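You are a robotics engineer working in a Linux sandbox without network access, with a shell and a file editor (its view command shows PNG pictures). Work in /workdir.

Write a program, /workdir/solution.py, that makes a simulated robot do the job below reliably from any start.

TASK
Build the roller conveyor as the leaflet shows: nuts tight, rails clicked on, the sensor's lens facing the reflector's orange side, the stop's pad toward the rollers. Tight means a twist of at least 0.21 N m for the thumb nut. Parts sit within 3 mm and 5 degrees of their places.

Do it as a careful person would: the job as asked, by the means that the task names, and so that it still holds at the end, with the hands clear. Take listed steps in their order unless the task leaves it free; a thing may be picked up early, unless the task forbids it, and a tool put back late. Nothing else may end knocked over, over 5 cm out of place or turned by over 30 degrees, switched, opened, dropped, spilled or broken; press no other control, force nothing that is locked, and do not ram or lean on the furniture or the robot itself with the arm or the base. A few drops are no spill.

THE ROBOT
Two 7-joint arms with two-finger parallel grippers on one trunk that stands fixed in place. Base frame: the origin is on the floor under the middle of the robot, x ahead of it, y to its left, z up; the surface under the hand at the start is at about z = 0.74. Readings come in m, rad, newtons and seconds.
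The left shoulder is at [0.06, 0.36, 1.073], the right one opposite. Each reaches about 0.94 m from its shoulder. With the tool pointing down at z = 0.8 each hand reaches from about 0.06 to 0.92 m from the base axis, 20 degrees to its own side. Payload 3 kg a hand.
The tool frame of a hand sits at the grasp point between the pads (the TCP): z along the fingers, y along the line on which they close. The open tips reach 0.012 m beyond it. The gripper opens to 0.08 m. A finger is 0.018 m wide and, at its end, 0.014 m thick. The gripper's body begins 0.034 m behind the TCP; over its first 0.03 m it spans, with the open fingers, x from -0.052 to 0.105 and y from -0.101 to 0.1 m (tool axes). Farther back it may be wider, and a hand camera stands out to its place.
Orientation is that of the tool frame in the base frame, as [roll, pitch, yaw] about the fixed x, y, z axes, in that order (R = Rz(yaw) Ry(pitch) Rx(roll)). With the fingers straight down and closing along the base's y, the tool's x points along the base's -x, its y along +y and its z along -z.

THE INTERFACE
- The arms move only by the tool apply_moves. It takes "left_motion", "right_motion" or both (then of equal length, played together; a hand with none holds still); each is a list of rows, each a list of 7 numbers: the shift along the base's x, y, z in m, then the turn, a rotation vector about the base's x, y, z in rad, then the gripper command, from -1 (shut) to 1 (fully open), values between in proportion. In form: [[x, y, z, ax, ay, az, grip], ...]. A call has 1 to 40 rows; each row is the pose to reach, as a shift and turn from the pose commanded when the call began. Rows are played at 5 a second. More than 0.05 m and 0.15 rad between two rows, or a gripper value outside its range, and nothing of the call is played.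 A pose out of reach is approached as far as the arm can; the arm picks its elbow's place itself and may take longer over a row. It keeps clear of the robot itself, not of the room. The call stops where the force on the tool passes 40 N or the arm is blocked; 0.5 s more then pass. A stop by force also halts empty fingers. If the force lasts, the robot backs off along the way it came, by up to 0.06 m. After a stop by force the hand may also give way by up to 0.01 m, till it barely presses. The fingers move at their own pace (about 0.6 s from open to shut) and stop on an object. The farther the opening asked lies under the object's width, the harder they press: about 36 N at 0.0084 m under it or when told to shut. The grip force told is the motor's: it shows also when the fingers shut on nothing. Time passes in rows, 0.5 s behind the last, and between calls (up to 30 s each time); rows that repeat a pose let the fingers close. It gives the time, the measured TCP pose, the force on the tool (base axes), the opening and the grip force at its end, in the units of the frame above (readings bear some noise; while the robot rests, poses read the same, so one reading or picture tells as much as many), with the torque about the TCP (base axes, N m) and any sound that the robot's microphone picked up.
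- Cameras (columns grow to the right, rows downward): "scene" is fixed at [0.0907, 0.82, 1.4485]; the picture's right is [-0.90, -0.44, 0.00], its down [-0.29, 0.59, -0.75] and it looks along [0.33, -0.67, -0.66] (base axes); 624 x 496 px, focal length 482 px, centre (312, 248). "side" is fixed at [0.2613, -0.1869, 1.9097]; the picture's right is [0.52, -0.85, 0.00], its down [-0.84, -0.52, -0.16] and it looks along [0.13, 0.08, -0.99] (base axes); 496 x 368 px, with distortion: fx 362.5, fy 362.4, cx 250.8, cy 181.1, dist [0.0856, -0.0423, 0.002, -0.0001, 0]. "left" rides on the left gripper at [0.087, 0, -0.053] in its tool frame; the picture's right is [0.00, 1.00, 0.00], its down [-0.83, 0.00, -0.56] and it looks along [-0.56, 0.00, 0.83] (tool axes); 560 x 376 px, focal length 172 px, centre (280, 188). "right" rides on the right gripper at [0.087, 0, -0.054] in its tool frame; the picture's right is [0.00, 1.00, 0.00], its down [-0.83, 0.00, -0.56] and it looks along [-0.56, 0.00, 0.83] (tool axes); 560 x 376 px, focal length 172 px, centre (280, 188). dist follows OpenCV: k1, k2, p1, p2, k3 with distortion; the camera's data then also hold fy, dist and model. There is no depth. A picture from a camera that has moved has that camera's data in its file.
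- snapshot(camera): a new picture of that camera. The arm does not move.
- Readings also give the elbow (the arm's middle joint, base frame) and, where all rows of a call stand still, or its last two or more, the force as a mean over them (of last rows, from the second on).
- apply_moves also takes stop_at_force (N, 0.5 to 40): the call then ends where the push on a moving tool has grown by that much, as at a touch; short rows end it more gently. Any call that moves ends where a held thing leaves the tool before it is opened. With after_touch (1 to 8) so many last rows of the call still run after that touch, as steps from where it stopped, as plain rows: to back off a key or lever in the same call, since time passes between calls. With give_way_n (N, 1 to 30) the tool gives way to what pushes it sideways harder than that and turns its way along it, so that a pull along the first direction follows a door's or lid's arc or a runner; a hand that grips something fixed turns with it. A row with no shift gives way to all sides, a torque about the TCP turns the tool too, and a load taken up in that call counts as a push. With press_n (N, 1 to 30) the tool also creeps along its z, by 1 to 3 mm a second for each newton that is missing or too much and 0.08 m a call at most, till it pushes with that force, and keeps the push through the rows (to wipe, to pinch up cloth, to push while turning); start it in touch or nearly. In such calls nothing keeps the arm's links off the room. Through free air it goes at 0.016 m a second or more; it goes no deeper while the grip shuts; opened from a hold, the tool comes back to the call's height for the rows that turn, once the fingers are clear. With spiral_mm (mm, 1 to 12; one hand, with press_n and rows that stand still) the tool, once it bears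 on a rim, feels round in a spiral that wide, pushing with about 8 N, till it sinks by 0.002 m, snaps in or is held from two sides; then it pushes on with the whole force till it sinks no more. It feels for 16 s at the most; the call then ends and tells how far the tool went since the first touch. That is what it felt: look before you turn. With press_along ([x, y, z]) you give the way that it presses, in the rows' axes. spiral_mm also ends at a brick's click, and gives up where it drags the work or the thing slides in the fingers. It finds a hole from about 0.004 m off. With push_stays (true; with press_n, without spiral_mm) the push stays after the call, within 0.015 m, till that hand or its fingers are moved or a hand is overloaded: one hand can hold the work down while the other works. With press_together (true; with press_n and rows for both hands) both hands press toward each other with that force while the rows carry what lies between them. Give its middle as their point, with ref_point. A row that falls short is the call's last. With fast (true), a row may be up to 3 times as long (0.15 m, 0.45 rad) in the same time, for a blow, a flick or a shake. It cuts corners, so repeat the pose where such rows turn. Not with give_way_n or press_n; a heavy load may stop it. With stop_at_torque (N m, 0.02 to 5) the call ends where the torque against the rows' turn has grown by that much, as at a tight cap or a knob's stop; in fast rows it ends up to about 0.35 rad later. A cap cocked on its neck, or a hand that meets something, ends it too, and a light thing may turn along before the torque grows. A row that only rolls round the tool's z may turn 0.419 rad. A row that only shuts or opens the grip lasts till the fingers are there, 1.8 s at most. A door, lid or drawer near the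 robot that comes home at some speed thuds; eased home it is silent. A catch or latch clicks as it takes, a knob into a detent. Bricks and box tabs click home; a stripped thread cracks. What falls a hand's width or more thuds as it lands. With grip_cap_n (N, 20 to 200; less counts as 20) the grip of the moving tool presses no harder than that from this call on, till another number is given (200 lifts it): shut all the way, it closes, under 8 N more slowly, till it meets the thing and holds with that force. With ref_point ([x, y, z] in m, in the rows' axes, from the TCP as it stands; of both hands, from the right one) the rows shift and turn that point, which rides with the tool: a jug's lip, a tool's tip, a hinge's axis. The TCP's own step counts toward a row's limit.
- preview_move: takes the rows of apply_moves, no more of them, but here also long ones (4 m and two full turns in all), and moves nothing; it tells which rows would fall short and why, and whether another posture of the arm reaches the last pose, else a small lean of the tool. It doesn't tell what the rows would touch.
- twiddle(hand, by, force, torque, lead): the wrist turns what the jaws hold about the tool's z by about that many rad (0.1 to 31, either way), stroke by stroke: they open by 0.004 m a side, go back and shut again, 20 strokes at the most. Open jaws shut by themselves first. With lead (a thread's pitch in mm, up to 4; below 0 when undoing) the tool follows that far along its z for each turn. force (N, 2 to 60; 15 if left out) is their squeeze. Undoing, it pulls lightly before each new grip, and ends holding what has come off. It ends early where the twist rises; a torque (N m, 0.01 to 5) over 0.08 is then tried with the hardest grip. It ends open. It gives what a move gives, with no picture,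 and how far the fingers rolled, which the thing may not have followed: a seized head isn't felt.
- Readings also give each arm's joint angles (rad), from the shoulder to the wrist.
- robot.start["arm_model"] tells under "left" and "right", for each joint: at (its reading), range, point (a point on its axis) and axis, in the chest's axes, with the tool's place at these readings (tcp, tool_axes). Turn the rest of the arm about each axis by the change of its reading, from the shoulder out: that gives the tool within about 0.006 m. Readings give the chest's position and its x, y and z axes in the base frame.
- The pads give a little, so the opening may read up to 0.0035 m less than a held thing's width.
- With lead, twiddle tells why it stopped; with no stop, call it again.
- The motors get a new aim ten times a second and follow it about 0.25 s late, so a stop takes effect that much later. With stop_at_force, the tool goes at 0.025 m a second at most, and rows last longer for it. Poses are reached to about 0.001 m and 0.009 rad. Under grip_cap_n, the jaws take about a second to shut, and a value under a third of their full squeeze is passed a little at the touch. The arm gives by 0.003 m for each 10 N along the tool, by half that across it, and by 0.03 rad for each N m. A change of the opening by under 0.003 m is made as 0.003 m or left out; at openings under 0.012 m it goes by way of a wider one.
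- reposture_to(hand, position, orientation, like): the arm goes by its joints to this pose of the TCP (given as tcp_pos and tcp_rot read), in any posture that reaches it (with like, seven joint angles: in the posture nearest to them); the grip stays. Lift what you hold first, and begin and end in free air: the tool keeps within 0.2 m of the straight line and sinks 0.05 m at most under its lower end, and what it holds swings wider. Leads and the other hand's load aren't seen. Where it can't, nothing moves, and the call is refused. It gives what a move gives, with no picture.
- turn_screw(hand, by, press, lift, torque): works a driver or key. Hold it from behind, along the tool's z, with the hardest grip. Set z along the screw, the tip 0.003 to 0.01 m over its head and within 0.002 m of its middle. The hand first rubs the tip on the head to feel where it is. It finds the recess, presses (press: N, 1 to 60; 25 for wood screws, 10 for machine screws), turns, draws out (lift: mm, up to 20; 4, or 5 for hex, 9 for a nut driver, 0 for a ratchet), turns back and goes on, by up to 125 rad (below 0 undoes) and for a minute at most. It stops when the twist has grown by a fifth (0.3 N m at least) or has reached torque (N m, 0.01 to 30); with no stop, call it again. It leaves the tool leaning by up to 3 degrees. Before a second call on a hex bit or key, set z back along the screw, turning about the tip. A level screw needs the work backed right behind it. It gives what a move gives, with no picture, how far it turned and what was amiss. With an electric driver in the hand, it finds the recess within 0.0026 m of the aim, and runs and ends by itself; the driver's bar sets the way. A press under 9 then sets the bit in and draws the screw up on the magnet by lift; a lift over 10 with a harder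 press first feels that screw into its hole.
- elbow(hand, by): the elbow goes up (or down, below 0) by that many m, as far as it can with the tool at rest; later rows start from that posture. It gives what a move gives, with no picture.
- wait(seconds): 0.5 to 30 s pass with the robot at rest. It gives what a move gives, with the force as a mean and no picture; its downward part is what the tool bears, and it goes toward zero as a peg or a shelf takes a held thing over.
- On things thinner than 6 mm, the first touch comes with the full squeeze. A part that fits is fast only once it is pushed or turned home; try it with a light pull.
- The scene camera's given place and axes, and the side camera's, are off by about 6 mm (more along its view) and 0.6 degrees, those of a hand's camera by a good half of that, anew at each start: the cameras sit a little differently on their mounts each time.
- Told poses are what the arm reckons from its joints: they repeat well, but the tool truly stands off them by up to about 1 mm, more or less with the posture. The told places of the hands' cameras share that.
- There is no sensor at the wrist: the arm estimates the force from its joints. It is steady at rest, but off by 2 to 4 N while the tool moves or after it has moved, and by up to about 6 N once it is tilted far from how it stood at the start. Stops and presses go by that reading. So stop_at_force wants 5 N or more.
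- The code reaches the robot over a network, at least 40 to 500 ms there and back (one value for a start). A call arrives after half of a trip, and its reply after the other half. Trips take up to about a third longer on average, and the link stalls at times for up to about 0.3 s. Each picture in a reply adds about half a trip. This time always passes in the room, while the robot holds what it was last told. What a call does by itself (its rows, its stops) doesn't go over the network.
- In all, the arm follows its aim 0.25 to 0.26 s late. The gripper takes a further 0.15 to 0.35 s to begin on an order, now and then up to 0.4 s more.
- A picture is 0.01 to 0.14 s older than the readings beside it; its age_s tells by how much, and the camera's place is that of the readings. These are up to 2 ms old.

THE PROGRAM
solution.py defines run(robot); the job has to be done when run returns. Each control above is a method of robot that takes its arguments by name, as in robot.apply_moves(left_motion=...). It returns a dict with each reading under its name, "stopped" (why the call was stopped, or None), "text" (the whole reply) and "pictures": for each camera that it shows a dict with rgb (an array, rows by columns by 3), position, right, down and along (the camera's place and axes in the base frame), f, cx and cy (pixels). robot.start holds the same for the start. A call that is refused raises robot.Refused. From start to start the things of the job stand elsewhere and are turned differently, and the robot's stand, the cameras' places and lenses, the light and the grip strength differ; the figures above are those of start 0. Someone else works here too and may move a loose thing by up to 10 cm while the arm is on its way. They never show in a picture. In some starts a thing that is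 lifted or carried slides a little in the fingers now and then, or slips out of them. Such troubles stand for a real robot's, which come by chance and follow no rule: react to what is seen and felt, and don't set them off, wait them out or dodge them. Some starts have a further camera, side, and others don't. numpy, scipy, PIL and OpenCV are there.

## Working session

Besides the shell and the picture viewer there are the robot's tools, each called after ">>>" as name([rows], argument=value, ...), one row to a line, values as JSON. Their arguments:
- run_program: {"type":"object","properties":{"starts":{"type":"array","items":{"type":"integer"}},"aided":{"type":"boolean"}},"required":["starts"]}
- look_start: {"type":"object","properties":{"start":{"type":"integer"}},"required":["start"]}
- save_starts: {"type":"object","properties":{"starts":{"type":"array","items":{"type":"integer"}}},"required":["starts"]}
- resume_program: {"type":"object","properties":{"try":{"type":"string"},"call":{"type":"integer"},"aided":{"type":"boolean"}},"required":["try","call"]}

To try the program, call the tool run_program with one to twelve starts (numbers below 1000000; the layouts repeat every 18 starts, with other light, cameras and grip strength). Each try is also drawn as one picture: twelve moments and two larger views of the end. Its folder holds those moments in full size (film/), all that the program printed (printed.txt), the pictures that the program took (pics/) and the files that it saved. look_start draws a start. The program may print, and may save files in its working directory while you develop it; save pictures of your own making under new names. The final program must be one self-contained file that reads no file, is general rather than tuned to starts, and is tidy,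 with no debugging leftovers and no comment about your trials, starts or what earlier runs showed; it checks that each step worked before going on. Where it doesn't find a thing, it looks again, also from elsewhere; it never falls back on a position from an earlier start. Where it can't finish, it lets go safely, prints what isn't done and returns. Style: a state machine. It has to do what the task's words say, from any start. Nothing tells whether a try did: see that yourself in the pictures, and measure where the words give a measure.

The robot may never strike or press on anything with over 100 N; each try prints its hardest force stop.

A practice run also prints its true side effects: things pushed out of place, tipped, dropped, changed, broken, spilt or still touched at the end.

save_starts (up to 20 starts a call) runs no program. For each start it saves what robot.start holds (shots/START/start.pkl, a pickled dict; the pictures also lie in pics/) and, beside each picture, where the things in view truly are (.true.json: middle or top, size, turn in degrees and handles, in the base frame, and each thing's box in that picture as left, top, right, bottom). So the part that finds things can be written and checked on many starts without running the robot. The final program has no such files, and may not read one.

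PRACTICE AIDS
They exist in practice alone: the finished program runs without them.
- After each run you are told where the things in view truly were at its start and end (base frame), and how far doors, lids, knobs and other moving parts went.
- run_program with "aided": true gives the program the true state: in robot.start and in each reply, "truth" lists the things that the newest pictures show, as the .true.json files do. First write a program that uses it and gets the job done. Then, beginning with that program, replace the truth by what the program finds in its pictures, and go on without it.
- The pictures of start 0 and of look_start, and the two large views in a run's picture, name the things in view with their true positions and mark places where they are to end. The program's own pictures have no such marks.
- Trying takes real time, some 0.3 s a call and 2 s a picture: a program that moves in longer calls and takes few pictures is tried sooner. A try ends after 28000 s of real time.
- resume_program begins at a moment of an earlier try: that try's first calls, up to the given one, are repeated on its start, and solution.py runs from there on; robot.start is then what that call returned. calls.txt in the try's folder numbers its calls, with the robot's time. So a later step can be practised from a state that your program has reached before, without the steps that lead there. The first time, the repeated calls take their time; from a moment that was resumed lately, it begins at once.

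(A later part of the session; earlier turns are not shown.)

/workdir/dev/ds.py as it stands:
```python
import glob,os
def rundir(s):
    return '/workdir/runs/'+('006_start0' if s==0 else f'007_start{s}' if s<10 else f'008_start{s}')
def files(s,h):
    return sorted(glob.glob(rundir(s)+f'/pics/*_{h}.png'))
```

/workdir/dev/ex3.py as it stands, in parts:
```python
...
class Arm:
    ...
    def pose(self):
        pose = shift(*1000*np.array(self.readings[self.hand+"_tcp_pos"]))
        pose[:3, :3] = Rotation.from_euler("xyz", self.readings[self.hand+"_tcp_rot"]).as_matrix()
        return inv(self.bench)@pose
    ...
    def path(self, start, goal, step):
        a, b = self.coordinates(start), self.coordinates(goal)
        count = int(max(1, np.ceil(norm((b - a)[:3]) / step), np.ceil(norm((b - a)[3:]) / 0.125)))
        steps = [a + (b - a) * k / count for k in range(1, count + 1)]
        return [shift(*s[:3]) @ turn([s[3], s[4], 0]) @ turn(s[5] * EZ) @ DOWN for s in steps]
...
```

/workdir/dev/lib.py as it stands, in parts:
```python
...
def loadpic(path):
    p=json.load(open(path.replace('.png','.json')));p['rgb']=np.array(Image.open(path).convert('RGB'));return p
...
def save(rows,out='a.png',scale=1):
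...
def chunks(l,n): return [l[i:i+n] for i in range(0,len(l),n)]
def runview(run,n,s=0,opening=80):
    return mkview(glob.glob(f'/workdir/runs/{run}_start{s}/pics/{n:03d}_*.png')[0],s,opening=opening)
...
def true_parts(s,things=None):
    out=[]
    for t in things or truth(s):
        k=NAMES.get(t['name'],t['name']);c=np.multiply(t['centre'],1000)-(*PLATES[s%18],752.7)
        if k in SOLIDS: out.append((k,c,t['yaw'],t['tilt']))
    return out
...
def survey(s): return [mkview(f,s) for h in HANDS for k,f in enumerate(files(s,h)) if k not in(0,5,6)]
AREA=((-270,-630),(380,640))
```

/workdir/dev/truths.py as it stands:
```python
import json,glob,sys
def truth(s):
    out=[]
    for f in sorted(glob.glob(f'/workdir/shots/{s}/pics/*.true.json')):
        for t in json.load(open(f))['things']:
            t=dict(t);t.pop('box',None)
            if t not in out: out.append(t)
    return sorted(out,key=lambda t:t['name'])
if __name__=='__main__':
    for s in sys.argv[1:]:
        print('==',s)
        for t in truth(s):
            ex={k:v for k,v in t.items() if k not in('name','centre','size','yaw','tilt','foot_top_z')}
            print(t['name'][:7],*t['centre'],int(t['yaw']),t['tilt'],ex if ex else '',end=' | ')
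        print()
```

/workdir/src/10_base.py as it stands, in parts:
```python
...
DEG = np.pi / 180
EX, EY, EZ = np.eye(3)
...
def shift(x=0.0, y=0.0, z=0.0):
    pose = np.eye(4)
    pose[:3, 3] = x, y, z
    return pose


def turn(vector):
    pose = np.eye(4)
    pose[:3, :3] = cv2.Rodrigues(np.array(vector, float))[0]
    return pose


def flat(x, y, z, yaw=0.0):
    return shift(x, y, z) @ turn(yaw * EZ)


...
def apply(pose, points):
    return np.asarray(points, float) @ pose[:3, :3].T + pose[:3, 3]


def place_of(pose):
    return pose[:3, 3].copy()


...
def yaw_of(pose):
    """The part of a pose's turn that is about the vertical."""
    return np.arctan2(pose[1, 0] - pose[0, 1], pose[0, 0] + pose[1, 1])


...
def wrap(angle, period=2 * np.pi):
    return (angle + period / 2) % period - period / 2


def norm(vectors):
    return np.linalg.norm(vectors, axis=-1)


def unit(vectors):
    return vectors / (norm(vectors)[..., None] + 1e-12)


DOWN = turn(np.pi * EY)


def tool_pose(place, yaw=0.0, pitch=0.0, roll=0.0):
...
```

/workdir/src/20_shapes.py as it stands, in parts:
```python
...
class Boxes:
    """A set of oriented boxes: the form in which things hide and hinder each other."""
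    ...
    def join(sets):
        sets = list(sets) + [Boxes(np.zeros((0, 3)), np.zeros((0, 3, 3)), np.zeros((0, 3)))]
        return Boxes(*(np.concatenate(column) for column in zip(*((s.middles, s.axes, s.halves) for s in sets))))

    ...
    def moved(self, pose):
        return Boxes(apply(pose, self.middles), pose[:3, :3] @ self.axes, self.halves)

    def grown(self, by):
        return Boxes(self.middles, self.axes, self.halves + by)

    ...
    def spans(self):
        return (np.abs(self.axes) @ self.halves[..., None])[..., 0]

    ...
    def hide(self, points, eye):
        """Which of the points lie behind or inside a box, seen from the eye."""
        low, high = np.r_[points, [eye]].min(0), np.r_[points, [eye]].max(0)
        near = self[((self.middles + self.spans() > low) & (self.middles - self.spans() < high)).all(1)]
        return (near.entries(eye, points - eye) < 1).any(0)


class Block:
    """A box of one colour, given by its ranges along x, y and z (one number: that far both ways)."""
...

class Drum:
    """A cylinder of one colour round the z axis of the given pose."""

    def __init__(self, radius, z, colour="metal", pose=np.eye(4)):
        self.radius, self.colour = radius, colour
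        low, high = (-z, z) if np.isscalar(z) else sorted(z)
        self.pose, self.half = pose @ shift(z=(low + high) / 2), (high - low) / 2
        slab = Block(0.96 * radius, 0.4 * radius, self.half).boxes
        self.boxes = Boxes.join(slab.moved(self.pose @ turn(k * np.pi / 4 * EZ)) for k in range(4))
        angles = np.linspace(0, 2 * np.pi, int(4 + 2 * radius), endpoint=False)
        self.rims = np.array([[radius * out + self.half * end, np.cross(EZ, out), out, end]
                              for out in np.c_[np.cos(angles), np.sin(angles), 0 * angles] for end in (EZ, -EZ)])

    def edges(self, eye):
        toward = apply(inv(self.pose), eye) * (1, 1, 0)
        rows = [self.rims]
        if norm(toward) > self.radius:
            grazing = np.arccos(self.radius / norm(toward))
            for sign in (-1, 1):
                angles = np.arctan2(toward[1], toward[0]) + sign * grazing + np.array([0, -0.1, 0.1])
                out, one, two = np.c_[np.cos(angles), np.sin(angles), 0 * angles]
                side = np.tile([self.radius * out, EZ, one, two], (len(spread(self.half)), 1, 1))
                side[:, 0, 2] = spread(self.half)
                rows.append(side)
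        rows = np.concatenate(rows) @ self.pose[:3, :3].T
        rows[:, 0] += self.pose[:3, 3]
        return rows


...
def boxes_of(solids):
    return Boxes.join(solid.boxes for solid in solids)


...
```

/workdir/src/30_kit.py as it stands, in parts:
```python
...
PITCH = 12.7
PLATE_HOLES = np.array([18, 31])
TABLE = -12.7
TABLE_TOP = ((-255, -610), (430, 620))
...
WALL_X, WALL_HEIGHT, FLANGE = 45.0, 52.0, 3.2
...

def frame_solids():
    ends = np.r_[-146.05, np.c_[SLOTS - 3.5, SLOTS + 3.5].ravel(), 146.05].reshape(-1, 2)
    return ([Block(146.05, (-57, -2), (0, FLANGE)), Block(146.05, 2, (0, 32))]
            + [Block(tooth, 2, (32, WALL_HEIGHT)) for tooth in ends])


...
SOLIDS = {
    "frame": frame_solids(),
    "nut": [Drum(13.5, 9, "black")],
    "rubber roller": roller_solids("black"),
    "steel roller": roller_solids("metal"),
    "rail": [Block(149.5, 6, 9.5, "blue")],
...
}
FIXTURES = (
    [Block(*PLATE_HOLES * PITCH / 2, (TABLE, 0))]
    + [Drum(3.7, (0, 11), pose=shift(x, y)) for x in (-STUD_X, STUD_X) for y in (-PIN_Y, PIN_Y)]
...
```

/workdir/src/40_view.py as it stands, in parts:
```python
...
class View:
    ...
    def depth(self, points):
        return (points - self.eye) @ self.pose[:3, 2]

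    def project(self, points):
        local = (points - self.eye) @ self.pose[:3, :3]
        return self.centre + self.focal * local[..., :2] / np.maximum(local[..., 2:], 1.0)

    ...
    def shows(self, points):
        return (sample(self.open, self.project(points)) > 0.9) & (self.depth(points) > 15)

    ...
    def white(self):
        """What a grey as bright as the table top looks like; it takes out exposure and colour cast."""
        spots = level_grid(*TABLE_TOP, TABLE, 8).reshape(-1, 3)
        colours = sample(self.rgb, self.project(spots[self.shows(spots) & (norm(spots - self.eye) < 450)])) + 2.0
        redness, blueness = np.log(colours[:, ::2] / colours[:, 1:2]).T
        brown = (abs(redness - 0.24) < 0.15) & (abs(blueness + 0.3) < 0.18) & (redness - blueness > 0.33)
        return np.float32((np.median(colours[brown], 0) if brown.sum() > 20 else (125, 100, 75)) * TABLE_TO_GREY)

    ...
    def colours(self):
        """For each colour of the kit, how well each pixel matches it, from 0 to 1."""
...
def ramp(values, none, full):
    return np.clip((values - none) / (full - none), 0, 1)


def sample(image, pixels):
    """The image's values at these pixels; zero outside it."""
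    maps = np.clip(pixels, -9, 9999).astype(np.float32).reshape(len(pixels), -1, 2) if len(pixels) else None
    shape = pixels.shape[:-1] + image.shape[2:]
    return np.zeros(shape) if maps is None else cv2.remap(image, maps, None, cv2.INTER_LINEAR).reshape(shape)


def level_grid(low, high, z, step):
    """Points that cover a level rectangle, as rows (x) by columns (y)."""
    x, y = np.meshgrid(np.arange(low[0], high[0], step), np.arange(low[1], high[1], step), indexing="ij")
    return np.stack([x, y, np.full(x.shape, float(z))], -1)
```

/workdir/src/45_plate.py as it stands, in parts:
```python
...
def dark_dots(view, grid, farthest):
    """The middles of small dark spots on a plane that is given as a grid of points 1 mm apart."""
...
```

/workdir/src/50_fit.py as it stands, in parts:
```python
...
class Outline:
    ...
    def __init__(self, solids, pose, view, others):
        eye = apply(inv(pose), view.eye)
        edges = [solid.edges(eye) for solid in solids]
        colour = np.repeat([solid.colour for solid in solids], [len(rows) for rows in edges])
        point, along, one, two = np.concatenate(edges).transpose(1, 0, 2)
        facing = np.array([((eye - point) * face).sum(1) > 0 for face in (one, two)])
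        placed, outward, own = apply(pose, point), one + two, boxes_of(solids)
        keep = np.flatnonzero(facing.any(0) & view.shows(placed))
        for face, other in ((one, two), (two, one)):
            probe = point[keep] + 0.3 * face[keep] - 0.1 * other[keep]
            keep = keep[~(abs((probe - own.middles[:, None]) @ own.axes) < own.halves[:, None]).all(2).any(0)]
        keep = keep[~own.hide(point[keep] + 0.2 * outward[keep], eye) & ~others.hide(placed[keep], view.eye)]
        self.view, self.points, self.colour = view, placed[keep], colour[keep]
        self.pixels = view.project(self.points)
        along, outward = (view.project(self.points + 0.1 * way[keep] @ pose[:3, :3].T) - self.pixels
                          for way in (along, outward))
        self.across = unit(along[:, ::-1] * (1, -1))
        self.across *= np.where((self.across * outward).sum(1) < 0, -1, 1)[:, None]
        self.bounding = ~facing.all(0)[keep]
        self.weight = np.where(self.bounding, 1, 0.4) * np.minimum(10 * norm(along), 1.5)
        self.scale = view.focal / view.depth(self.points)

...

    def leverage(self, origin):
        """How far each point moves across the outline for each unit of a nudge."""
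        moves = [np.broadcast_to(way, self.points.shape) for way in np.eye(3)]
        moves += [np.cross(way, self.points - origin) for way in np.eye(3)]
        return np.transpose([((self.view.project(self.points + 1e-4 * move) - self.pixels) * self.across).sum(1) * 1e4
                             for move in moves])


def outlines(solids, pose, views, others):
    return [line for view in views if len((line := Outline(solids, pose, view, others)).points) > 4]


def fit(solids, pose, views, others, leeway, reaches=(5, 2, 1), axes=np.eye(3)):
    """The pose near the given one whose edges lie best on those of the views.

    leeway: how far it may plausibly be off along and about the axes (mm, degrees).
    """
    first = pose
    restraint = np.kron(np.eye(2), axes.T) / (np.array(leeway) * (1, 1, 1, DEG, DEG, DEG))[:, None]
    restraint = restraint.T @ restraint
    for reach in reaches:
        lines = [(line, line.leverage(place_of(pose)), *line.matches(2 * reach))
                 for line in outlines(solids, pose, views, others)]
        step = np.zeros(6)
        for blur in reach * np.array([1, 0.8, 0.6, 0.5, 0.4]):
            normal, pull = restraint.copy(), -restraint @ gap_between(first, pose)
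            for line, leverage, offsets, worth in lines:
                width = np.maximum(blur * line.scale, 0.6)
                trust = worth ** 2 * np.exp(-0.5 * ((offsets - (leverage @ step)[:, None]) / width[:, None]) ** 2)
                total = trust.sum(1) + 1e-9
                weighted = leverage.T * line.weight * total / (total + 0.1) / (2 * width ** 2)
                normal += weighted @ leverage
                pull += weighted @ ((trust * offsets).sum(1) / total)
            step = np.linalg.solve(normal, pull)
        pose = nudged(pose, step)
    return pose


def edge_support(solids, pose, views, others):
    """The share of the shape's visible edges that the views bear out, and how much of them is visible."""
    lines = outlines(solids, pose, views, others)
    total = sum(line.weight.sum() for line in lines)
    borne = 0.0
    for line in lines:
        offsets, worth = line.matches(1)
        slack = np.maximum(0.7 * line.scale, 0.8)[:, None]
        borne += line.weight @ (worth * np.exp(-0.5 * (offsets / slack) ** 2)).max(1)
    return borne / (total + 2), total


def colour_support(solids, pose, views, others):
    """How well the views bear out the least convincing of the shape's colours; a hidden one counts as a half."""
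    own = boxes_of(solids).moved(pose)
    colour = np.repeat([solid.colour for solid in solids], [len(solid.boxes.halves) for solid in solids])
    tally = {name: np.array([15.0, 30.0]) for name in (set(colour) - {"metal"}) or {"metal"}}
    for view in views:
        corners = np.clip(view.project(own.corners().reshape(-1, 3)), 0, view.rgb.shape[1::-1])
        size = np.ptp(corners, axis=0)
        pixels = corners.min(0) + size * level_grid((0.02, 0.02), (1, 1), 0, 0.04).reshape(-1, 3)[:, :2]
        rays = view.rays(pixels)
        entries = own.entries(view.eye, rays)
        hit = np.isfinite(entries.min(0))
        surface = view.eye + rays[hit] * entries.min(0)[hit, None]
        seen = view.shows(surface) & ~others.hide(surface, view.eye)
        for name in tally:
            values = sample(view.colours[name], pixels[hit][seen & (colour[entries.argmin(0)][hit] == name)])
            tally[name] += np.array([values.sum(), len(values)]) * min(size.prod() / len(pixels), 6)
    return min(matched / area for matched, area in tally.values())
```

View /workdir/v/a.png

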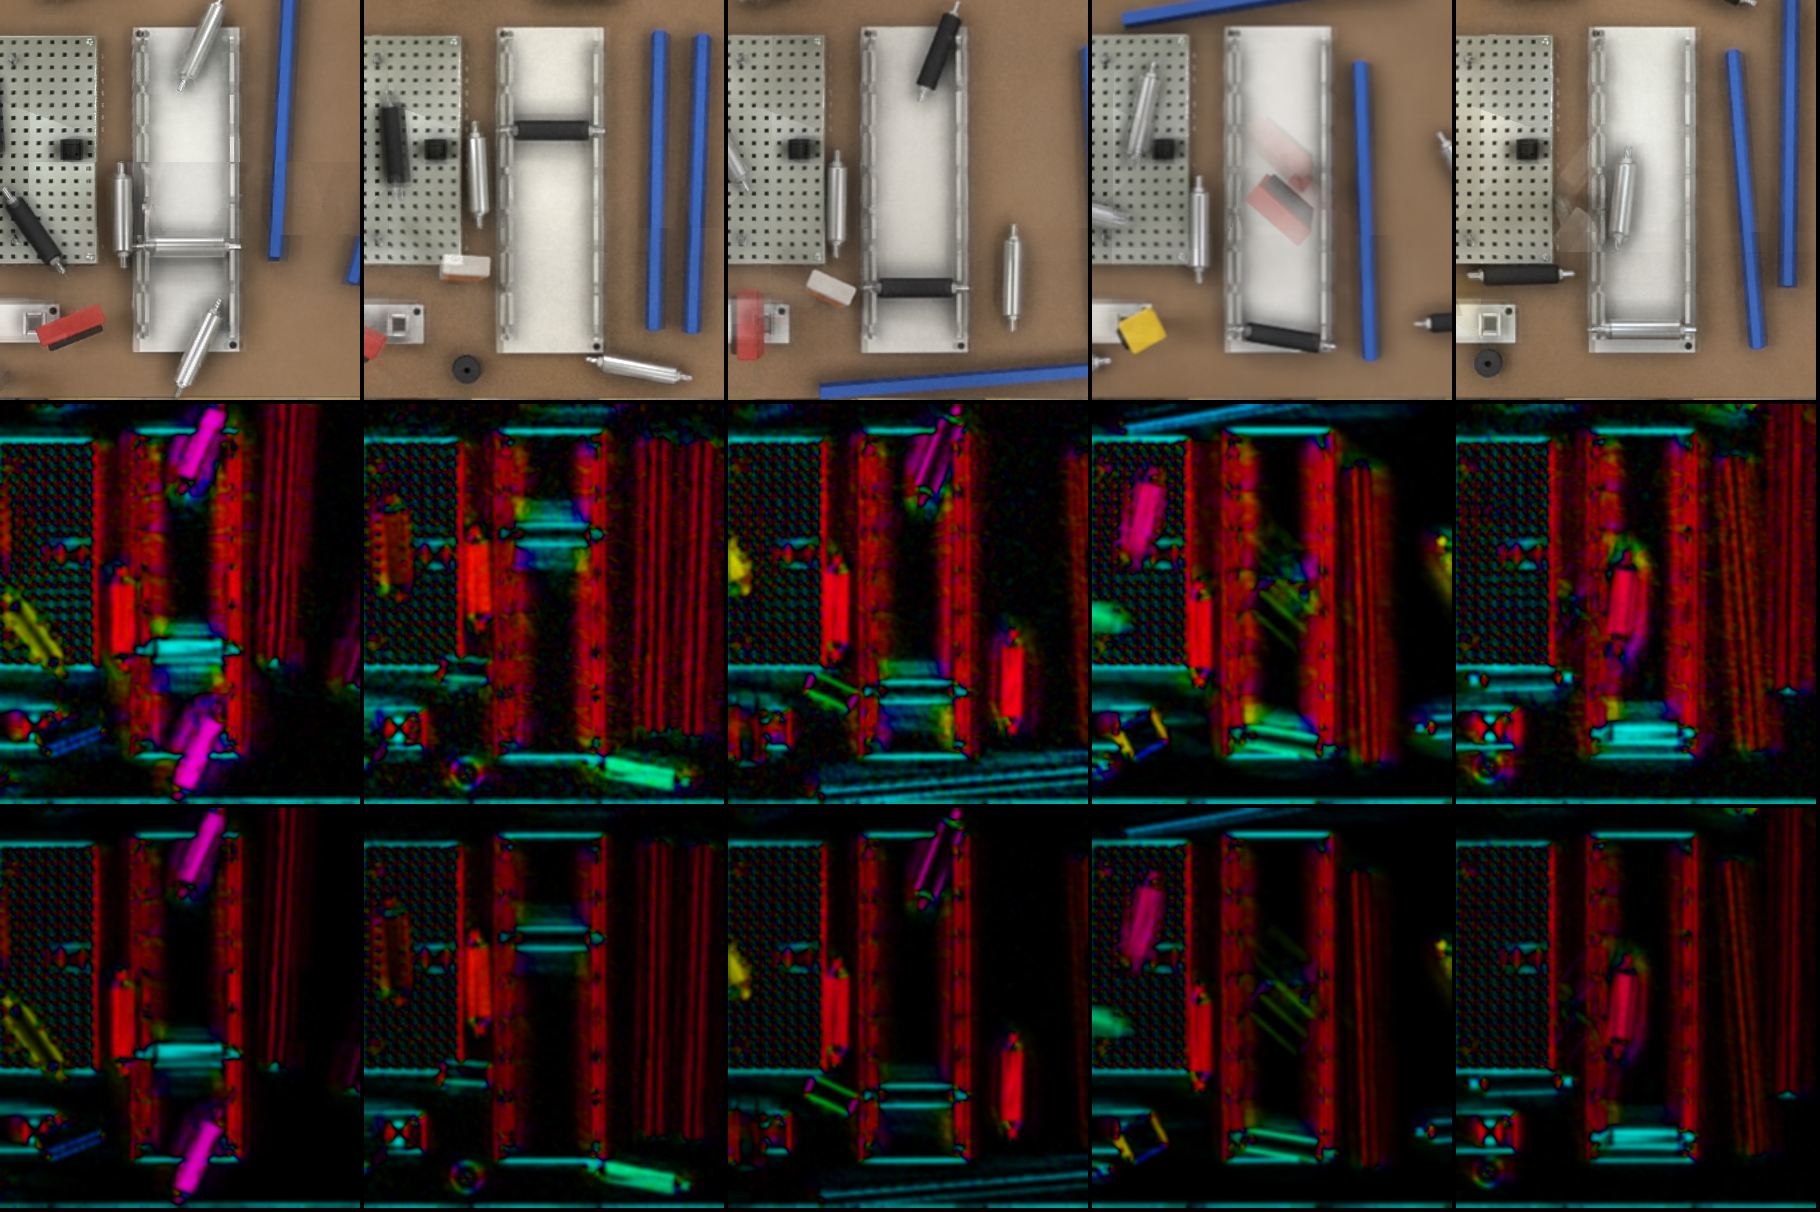

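```bash
cd /workdir/dev && ls ../runs/011_start0/pics/*.png ../runs/012_start0/pics/*.png | xargs -n1 basename | tr '\n' ' '; python3 -c "
from lib import *
ims=[runview('011',n).rgb for n in (108,114,116,131,134)]+[runview('012',n).rgb for n in (368,)]
import glob
fs=sorted(glob.glob('../runs/012_start0/pics/*.png'))
ims+=[loadpic(f)['rgb'] for f in fs if int(os.path.basename(f)[:3]) in range(400,470)][:9]
save(chunks(ims,3))
"
```

```text
108_left.png 114_left.png 116_left.png 120_left.png 131_left.png 134_left.png 137_left.png 272_left.png 288_left.png 296_left.png 299_left.png 301_left.png 137_left.png 257_left.png 273_left.png 285_left.png 350_left.png 359_left.png 368_right.png 373_right.png 376_right.png 378_right.png 385_right.png 391_right.png 394_right.png 396_right.png 403_right.png 408_right.png 411_right.png 413_right.png 420_right.png 426_right.png 428_right.png 441_right.png 448_right.png 453_right.png 455_right.png 469_right.png 
```

View /workdir/v/a.png

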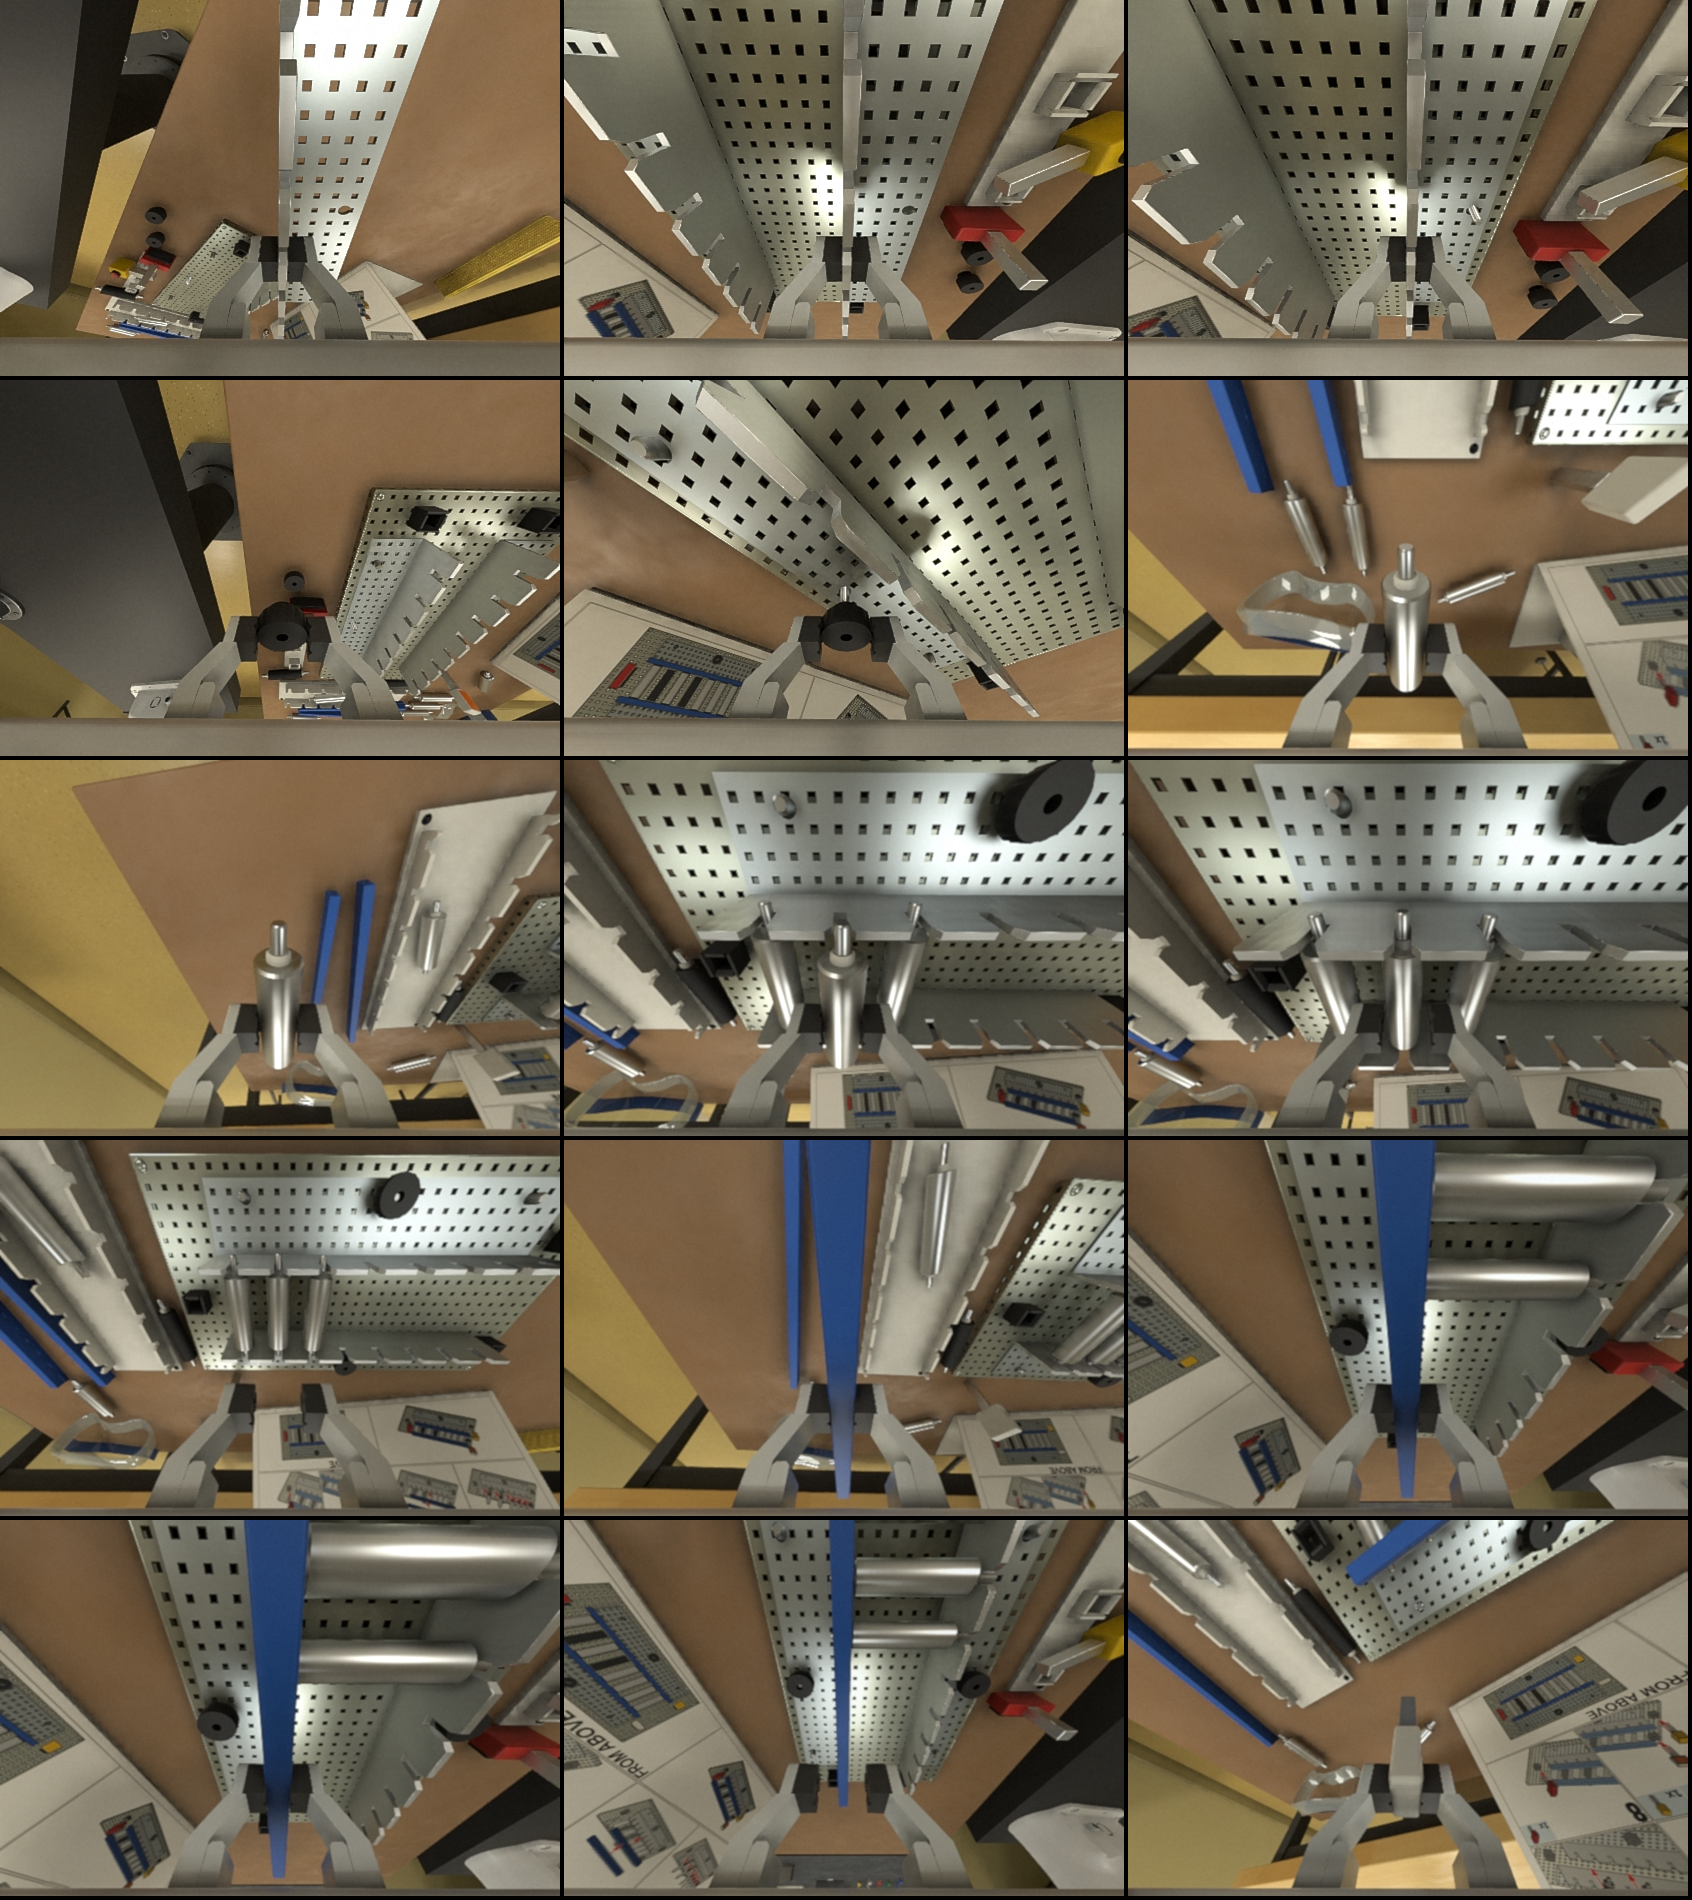

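```bash
cd /workdir && python3 - <<'EOF'
p='/workdir/src/20_shapes.py';s=open(p).read()
s=s.replace('''class Drum:''','''class Sieve(Block):
    """A metal block with a grid of holes, given by their places along x and along y."""

    def __init__(self, x, y, z, holes):
        super().__init__(x, y, z)
        corners = self.boxes.corners()[0]
        self.face = level_grid(corners[0] - 6, corners[-1] + 6, corners[-1, 2], 1.0)
        self.holes = np.array([(*place, corners[-1, 2]) for place in itertools.product(*holes)])


class Drum:''')
open(p,'w').write(s)
p='/workdir/src/40_view.py';s=open(p).read()
i=s.index('def level_grid');lg=s[i:];s=s[:i].rstrip()+'\n'
open(p,'w').write(s)
p='/workdir/src/10_base.py';s=open(p).read()
s=s.replace('DOWN = turn',lg+'\n\nDOWN = turn')
open(p,'w').write(s)
p='/workdir/src/30_kit.py';s=open(p).read()
s=s.replace('''def frame_solids():''','''def row(count, middle=0.0):
    return middle + (np.arange(count) - (count - 1) / 2) * PITCH


def frame_solids():''')
s=s.replace("[Block(146.05, (-57, -2), (0, FLANGE)), ","[Sieve(146.05, (-57, -2), (0, FLANGE), (row(23), row(4, -28.85))), ")
s=s.replace('''FIXTURES = (
    [Block(*PLATE_HOLES * PITCH / 2, (TABLE, 0))]''','''PLATE = Sieve(*PLATE_HOLES * PITCH / 2, (TABLE, 0), map(row, PLATE_HOLES))
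FIXTURES = boxes_of(
    [PLATE, Block(*zip(*TABLE_TOP), (TABLE - 30, TABLE))]''')
open(p,'w').write(s)
p='/workdir/src/50_fit.py';s=open(p).read()
s=s.replace('''    def leverage(self, origin):
        """How far each point moves across the outline for each unit of a nudge."""
        moves = [np.broadcast_to(way, self.points.shape) for way in np.eye(3)]
        moves += [np.cross(way, self.points - origin) for way in np.eye(3)]
        return np.transpose([((self.view.project(self.points + 1e-4 * move) - self.pixels) * self.across).sum(1) * 1e4
                             for move in moves])
''','''
class HoleMarks:
    """The holes of a sieve that one view shows; each counts as a level and an upright piece of edge."""

    def __init__(self, sieve, pose, view, others):
        holes = apply(pose, sieve.holes)
        dots = dark_dots(view, apply(pose, sieve.face), 330)
        distance, nearest = cKDTree(holes).query(dots)
        keep = (distance < 4.5) & (unit(view.eye - dots) @ pose[:3, 2] > 0.45)
        keep[keep] = ~others.grown(2).hide(dots[keep] + 6 * unit(view.eye - dots[keep]), view.eye)
        self.view, self.points = view, np.tile(holes[nearest[keep]], (2, 1))
        self.pixels = view.project(self.points)
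        self.across = np.repeat(np.eye(2), keep.sum(), 0)
        self.offsets = ((np.tile(view.project(dots[keep]), (2, 1)) - self.pixels) * self.across).sum(1)
        self.weight = np.ones(len(self.points))
        self.scale = view.focal / view.depth(self.points)

    def matches(self, reach):
        return self.offsets[:, None], np.ones((len(self.offsets), 1))


def leverage_of(line, origin):
    """How far each of the points moves across its edge for each unit of a nudge."""
    moves = [np.broadcast_to(way, line.points.shape) for way in np.eye(3)]
    moves += [np.cross(way, line.points - origin) for way in np.eye(3)]
    return np.transpose([((line.view.project(line.points + 1e-4 * move) - line.pixels) * line.across).sum(1) * 1e4
                         for move in moves])
''')
s=s.replace('''def fit(solids, pose''','''def hole_marks(solids, pose, views, others):
    others = Boxes.join([others, boxes_of(solids).moved(pose)])
    return [HoleMarks(solid, pose, view, others) for solid in solids if isinstance(solid, Sieve) for view in views]


def fit(solids, pose''')
s=s.replace('''        lines = [(line, line.leverage(place_of(pose)), *line.matches(2 * reach))
                 for line in outlines(solids, pose, views, others)]''','''        lines = [(line, leverage_of(line, place_of(pose)), *line.matches(2 * reach))
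                 for line in outlines(solids, pose, views, others) + hole_marks(solids, pose, views, others)]''')
s=s.replace('''        self.bounding = ~facing.all(0)[keep]
''','''        self.bounding, self.lengthwise = ~facing.all(0)[keep], lengthwise[keep]
''').replace('''        placed, outward, own = apply(pose, point), one + two, boxes_of(solids)
''','''        placed, outward, lengthwise, own = apply(pose, point), one + two, abs(along[:, 0]) > 0.7, boxes_of(solids)
''')
i=s.index('def edge_support');j=s.index('def colour_support')
s=s[:i]+'''def edge_support(solids, pose, views, others):
    """The share of the shape's visible edges that the views bear out, lengthwise and crosswise ones alike."""
    borne, total = np.zeros(2), np.ones(2)
    for line in outlines(solids, pose, views, others):
        offsets, worth = line.matches(1)
        slack = np.maximum(0.7 * line.scale, 0.8)[:, None]
        borne += np.bincount(line.lengthwise, line.weight * (worth * np.exp(-0.5 * (offsets / slack) ** 2)).max(1), 2)
        total += np.bincount(line.lengthwise, line.weight, 2)
    return np.sqrt((borne / total).prod())


'''+s[j:]
s=s.replace("~others.hide(placed[keep], view.eye)]","~others.grown(-1).hide(placed[keep], view.eye)]")
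open(p,'w').write(s)
EOF
cat > src/55_find.py <<'EOF'


# ---------------------------------------------------------------- where things may be

class Overhead:
    """Several views laid over each other on one level; near and steep views count most."""

    def __init__(self, views, area, z, step, steepness=8):
        self.grid, self.step = np.float32(level_grid(*area, z, step)), step
        self.views, self.pixels, self.weights = views, [], []
        for view in views:
            distance = norm(self.grid - np.float32(view.eye))
            self.pixels.append(np.float32(view.project(self.grid)))
            shown = (sample(view.open, self.pixels[-1]) > 0.9) & (view.eye[2] > z + 15)
            self.weights.append(np.float32(shown * ((view.eye[2] - z) / distance) ** steepness * (250 / distance) ** 2))
        self.cover = sum(self.weights)

    def mean(self, layers):
        return sum(weight * layer for weight, layer in zip(self.weights, layers)) / (self.cover + 0.002)

    def colour(self, *names):
        return self.mean(sample(sum(view.colours[name] for name in names), pixels)
                         for view, pixels in zip(self.views, self.pixels))

    def greys(self):
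        return (sample(view.grey, pixels) / view.white.mean() for view, pixels in zip(self.views, self.pixels))

    def streaks(self):
        """As complex numbers: how streaked each place is, and twice the streaks' direction."""
        slopes = (cv2.Sobel(grey, -1, 0, 1) + 1j * cv2.Sobel(grey, -1, 1, 0) for grey in self.greys())
        return self.mean(-slope ** 2 / (abs(slope) ** 2 + (0.35 * self.step) ** 2) for slope in slopes)

    def dots(self):
        disc = cv2.getStructuringElement(cv2.MORPH_ELLIPSE, (5, 5))
        return self.mean(ramp(cv2.morphologyEx(grey, cv2.MORPH_BLACKHAT, disc), 0.05, 0.3) for grey in self.greys())

    def outside(self, boxes):
        """1 where none of the boxes stands on this level, else 0."""
        mask = np.ones(self.grid.shape[:2], np.float32)
        standing = abs(boxes.middles[:, 2] - self.grid[0, 0, 2]) < boxes.spans()[:, 2]
        for corners in (boxes[standing].corners() - self.grid[0, 0]) / self.step:
            cv2.fillConvexPoly(mask, cv2.convexHull(np.int32(corners[:, 1::-1].round())), 0)
        return mask

    def peaks(self, layer_at, pattern, reach, yaws, least, apart):
        """Where and at which yaw a pattern (a function of complex places) suits a layer: (strength, pose) for each."""
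        steps = np.arange(-(reach // self.step), reach // self.step + 1) * self.step
        best, turned = np.zeros((2, *self.grid.shape[:2]), np.float32)
        for yaw in yaws:
            kernel = np.float32(pattern((steps[:, None] + 1j * steps) * np.exp(-1j * yaw)))
            strength = cv2.filter2D(np.float32(layer_at(yaw)), -1, kernel / kernel[kernel > 0].sum(),
                                    borderType=cv2.BORDER_CONSTANT)
            turned[strength > best] = yaw
            best = np.maximum(best, strength)
        tops = np.nonzero((best == ndimage.maximum_filter(best, int(apart / self.step))) & (best > least))
        return [(best[at], flat(*self.grid[at], turned[at])) for at in zip(*tops)]

    def bars(self, layer_at, length, width, turns, least):
        def pattern(places):
            beyond = np.maximum(abs(places.real) - length / 2, abs(places.imag) - width / 2)
            return 1.4 * ramp(beyond, 1, -1) - 0.4 * ramp(beyond, 8, 6)
        return self.peaks(layer_at, pattern, length / 2 + 10, np.arange(turns) * np.pi / turns, least, 18)


def flange_pattern(places):
    from_hole = np.hypot(wrap(places.real, PITCH), wrap(places.imag + PITCH / 2, PITCH))
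    return (np.exp(-from_hole ** 2 / 10) - 0.17) * (abs(places.real) < 11.5 * PITCH) * (abs(places.imag) < 2 * PITCH)


def strongest(found, count):
    return [pose for _, pose in sorted(found, key=lambda pair: -pair[0])[:count]]


def frame_guesses(views, area, taken):
    level = Overhead(views, area, TABLE + FLANGE, 2.0)
    dots = level.dots() * level.outside(taken)
    found = level.peaks(lambda yaw: dots, flange_pattern, 150, np.arange(0, 180, 1.5) * DEG, 0.12, 12)
    return [[pose @ turn(yaw * EZ) @ shift(0, 28.85, -FLANGE) for yaw in (0, np.pi)] for pose in strongest(found, 10)]


def lying_guesses(kind, levels, taken):
    found = []
    for level in levels:
        free = level.outside(taken)
        if kind == "steel roller":
            streaks = level.streaks() * free * (1 - 0.7 * level.colour("table", "blue"))
            found += level.bars(lambda yaw: (streaks * np.exp(-2j * yaw)).real, 76, 17, 24, 0.15)
        else:
            colour, *size = {"rail": ("blue", 299, 14, 120), "nut": ("black", 24, 24, 1),
                             "rubber roller": ("black", 76, 20, 24)}[kind]
            layer = level.colour(colour) * free
            found += level.bars(lambda yaw: layer, *size, 0.3)
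    return found
EOF
cd dev && cat > t4.py <<'EOF'
from lib import *
def near_views(V,c,n=5): return sorted([v for v in V if v.shows(c[None])[0]],key=lambda v:norm((v.eye-c)*(1.5,1.5,1)))[:n]
for s in map(int,sys.argv[1:]):
    V=survey(s);t=time.time();T=true_parts(s)
    G=frame_guesses(V,AREA,FIXTURES);t1=time.time()-t
    S=SOLIDS['frame'];out=[]
    for g in G:
        for p in g:
            W=near_views(V,p[:3,3],4);q=fit(S,p,W,FIXTURES,(5,5,.5,.5,.5,3),(2,1))
            c=apply(q,(0,-27.5,26));e=min((norm(c-k[1])+abs(wrap(yaw_of(q)-k[2]*DEG))*30) for k in T if k[0]=='frame')
            out.append('%.2f%s'%(edge_support(S,q,W,FIXTURES),'*(%.1f)'%e if e<5 else ''))
    print(s,'%.1f %.1f'%(t1,time.time()-t),*out)
EOF
python3 t4.py 0 1 2 3 4 5 6 7 8 & python3 t4.py 9 10 11 12 13 14 15 16 17; wait
```

```text
9 1.3 2.3 0.11 0.25 0.11 0.22 0.14 0.56*(0.2) 0.09 0.28 0.11 0.29 0.09 0.21 0.10 0.32 0.15 0.23 0.10 0.30 0.17 0.52*(0.5)
10 1.3 2.3 0.51*(0.8) 0.14 0.14 0.51*(0.4) 0.26 0.12 0.20 0.17 0.11 0.15 0.26 0.12 0.10 0.26 0.21 0.16 0.20 0.15 0.16 0.17
11 1.2 2.1 0.12 0.15 0.16 0.50*(0.9) 0.16 0.53*(0.5) 0.10 0.14 0.10 0.28 0.11 0.26 0.13 0.17 0.10 0.10 0.14 0.16 0.10 0.11
12 1.1 2.0 0.26 0.13 0.15 0.56*(0.3) 0.60*(0.9) 0.12 0.32 0.10 0.22 0.12 0.09 0.16 0.31 0.09 0.23 0.13 0.10 0.16 0.20 0.20
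13 1.1 2.0 0.12 0.28 0.16 0.59*(1.4) 0.12 0.27 0.12 0.33 0.12 0.34 0.12 0.36 0.22 0.55*(0.7) 0.12 0.31 0.19 0.26 0.14 0.33
14 1.1 2.0 0.20 0.51*(0.7) 0.16 0.23 0.15 0.51*(1.1) 0.13 0.17 0.09 0.24 0.10 0.15 0.13 0.26 0.11 0.29 0.12 0.24 0.17 0.15
15 1.1 2.0 0.57*(0.8) 0.20 0.27 0.17 0.27 0.16 0.29 0.16 0.32 0.16 0.25 0.16 0.33 0.18 0.54*(0.8) 0.15 0.19 0.21 0.15 0.13
16 1.1 2.1 0.18 0.55*(2.0) 0.14 0.29 0.14 0.29 0.15 0.37 0.14 0.33 0.13 0.20 0.17 0.54*(1.5) 0.13 0.22 0.15 0.31 0.12 0.27
17 1.1 2.0 0.23 0.14 0.23 0.13 0.31 0.14 0.31 0.15 0.55*(0.5) 0.18 0.13 0.19 0.17 0.54*(0.8) 0.23 0.14 0.31 0.13 0.27 0.12
0 1.3 2.4 0.26 0.09 0.59*(0.9) 0.12 0.32 0.08 0.17 0.16 0.25 0.08 0.20 0.14 0.34 0.09 0.37 0.08 0.14 0.11 0.59*(0.6) 0.19
1 1.3 2.3 0.18 0.56*(0.7) 0.59*(0.4) 0.15 0.13 0.23 0.33 0.11 0.33 0.12 0.13 0.23 0.38 0.11 0.13 0.30 0.36 0.13 0.37 0.12
2 1.2 2.0 0.16 0.54*(1.4) 0.12 0.21 0.11 0.22 0.13 0.30 0.11 0.26 0.12 0.33 0.24 0.14 0.56*(1.0) 0.15 0.29 0.13 0.22 0.13
3 1.1 1.9 0.11 0.23 0.11 0.28 0.14 0.32 0.19 0.56*(0.9) 0.15 0.22 0.18 0.59*(0.9) 0.15 0.19 0.12 0.37 0.12 0.28 0.22 0.23
4 1.1 2.0 0.57*(0.7) 0.17 0.13 0.50*(0.2) 0.12 0.14 0.12 0.12 0.14 0.15 0.30 0.12 0.33 0.15 0.10 0.14 0.12 0.27 0.16 0.10
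5 1.1 2.0 0.63*(0.8) 0.14 0.24 0.10 0.19 0.12 0.28 0.09 0.17 0.18 0.62*(0.7) 0.19 0.28 0.16 0.41 0.10 0.31 0.11 0.16 0.15
6 1.1 2.0 0.55*(0.8) 0.20 0.16 0.59*(0.5) 0.24 0.12 0.12 0.27 0.32 0.12 0.14 0.26 0.34 0.14 0.14 0.33 0.31 0.12 0.22 0.13
7 1.1 2.1 0.14 0.62*(1.0) 0.09 0.25 0.10 0.26 0.10 0.33 0.05 0.29 0.13 0.20 0.18 0.61*(0.9) 0.06 0.20 0.10 0.36 0.14 0.24
8 1.2 2.2 0.14 0.17 0.20 0.58*(0.4) 0.58*(0.6) 0.22 0.15 0.28 0.16 0.18 0.11 0.27 0.16 0.17 0.15 0.34 0.10 0.33 0.34 0.16
```

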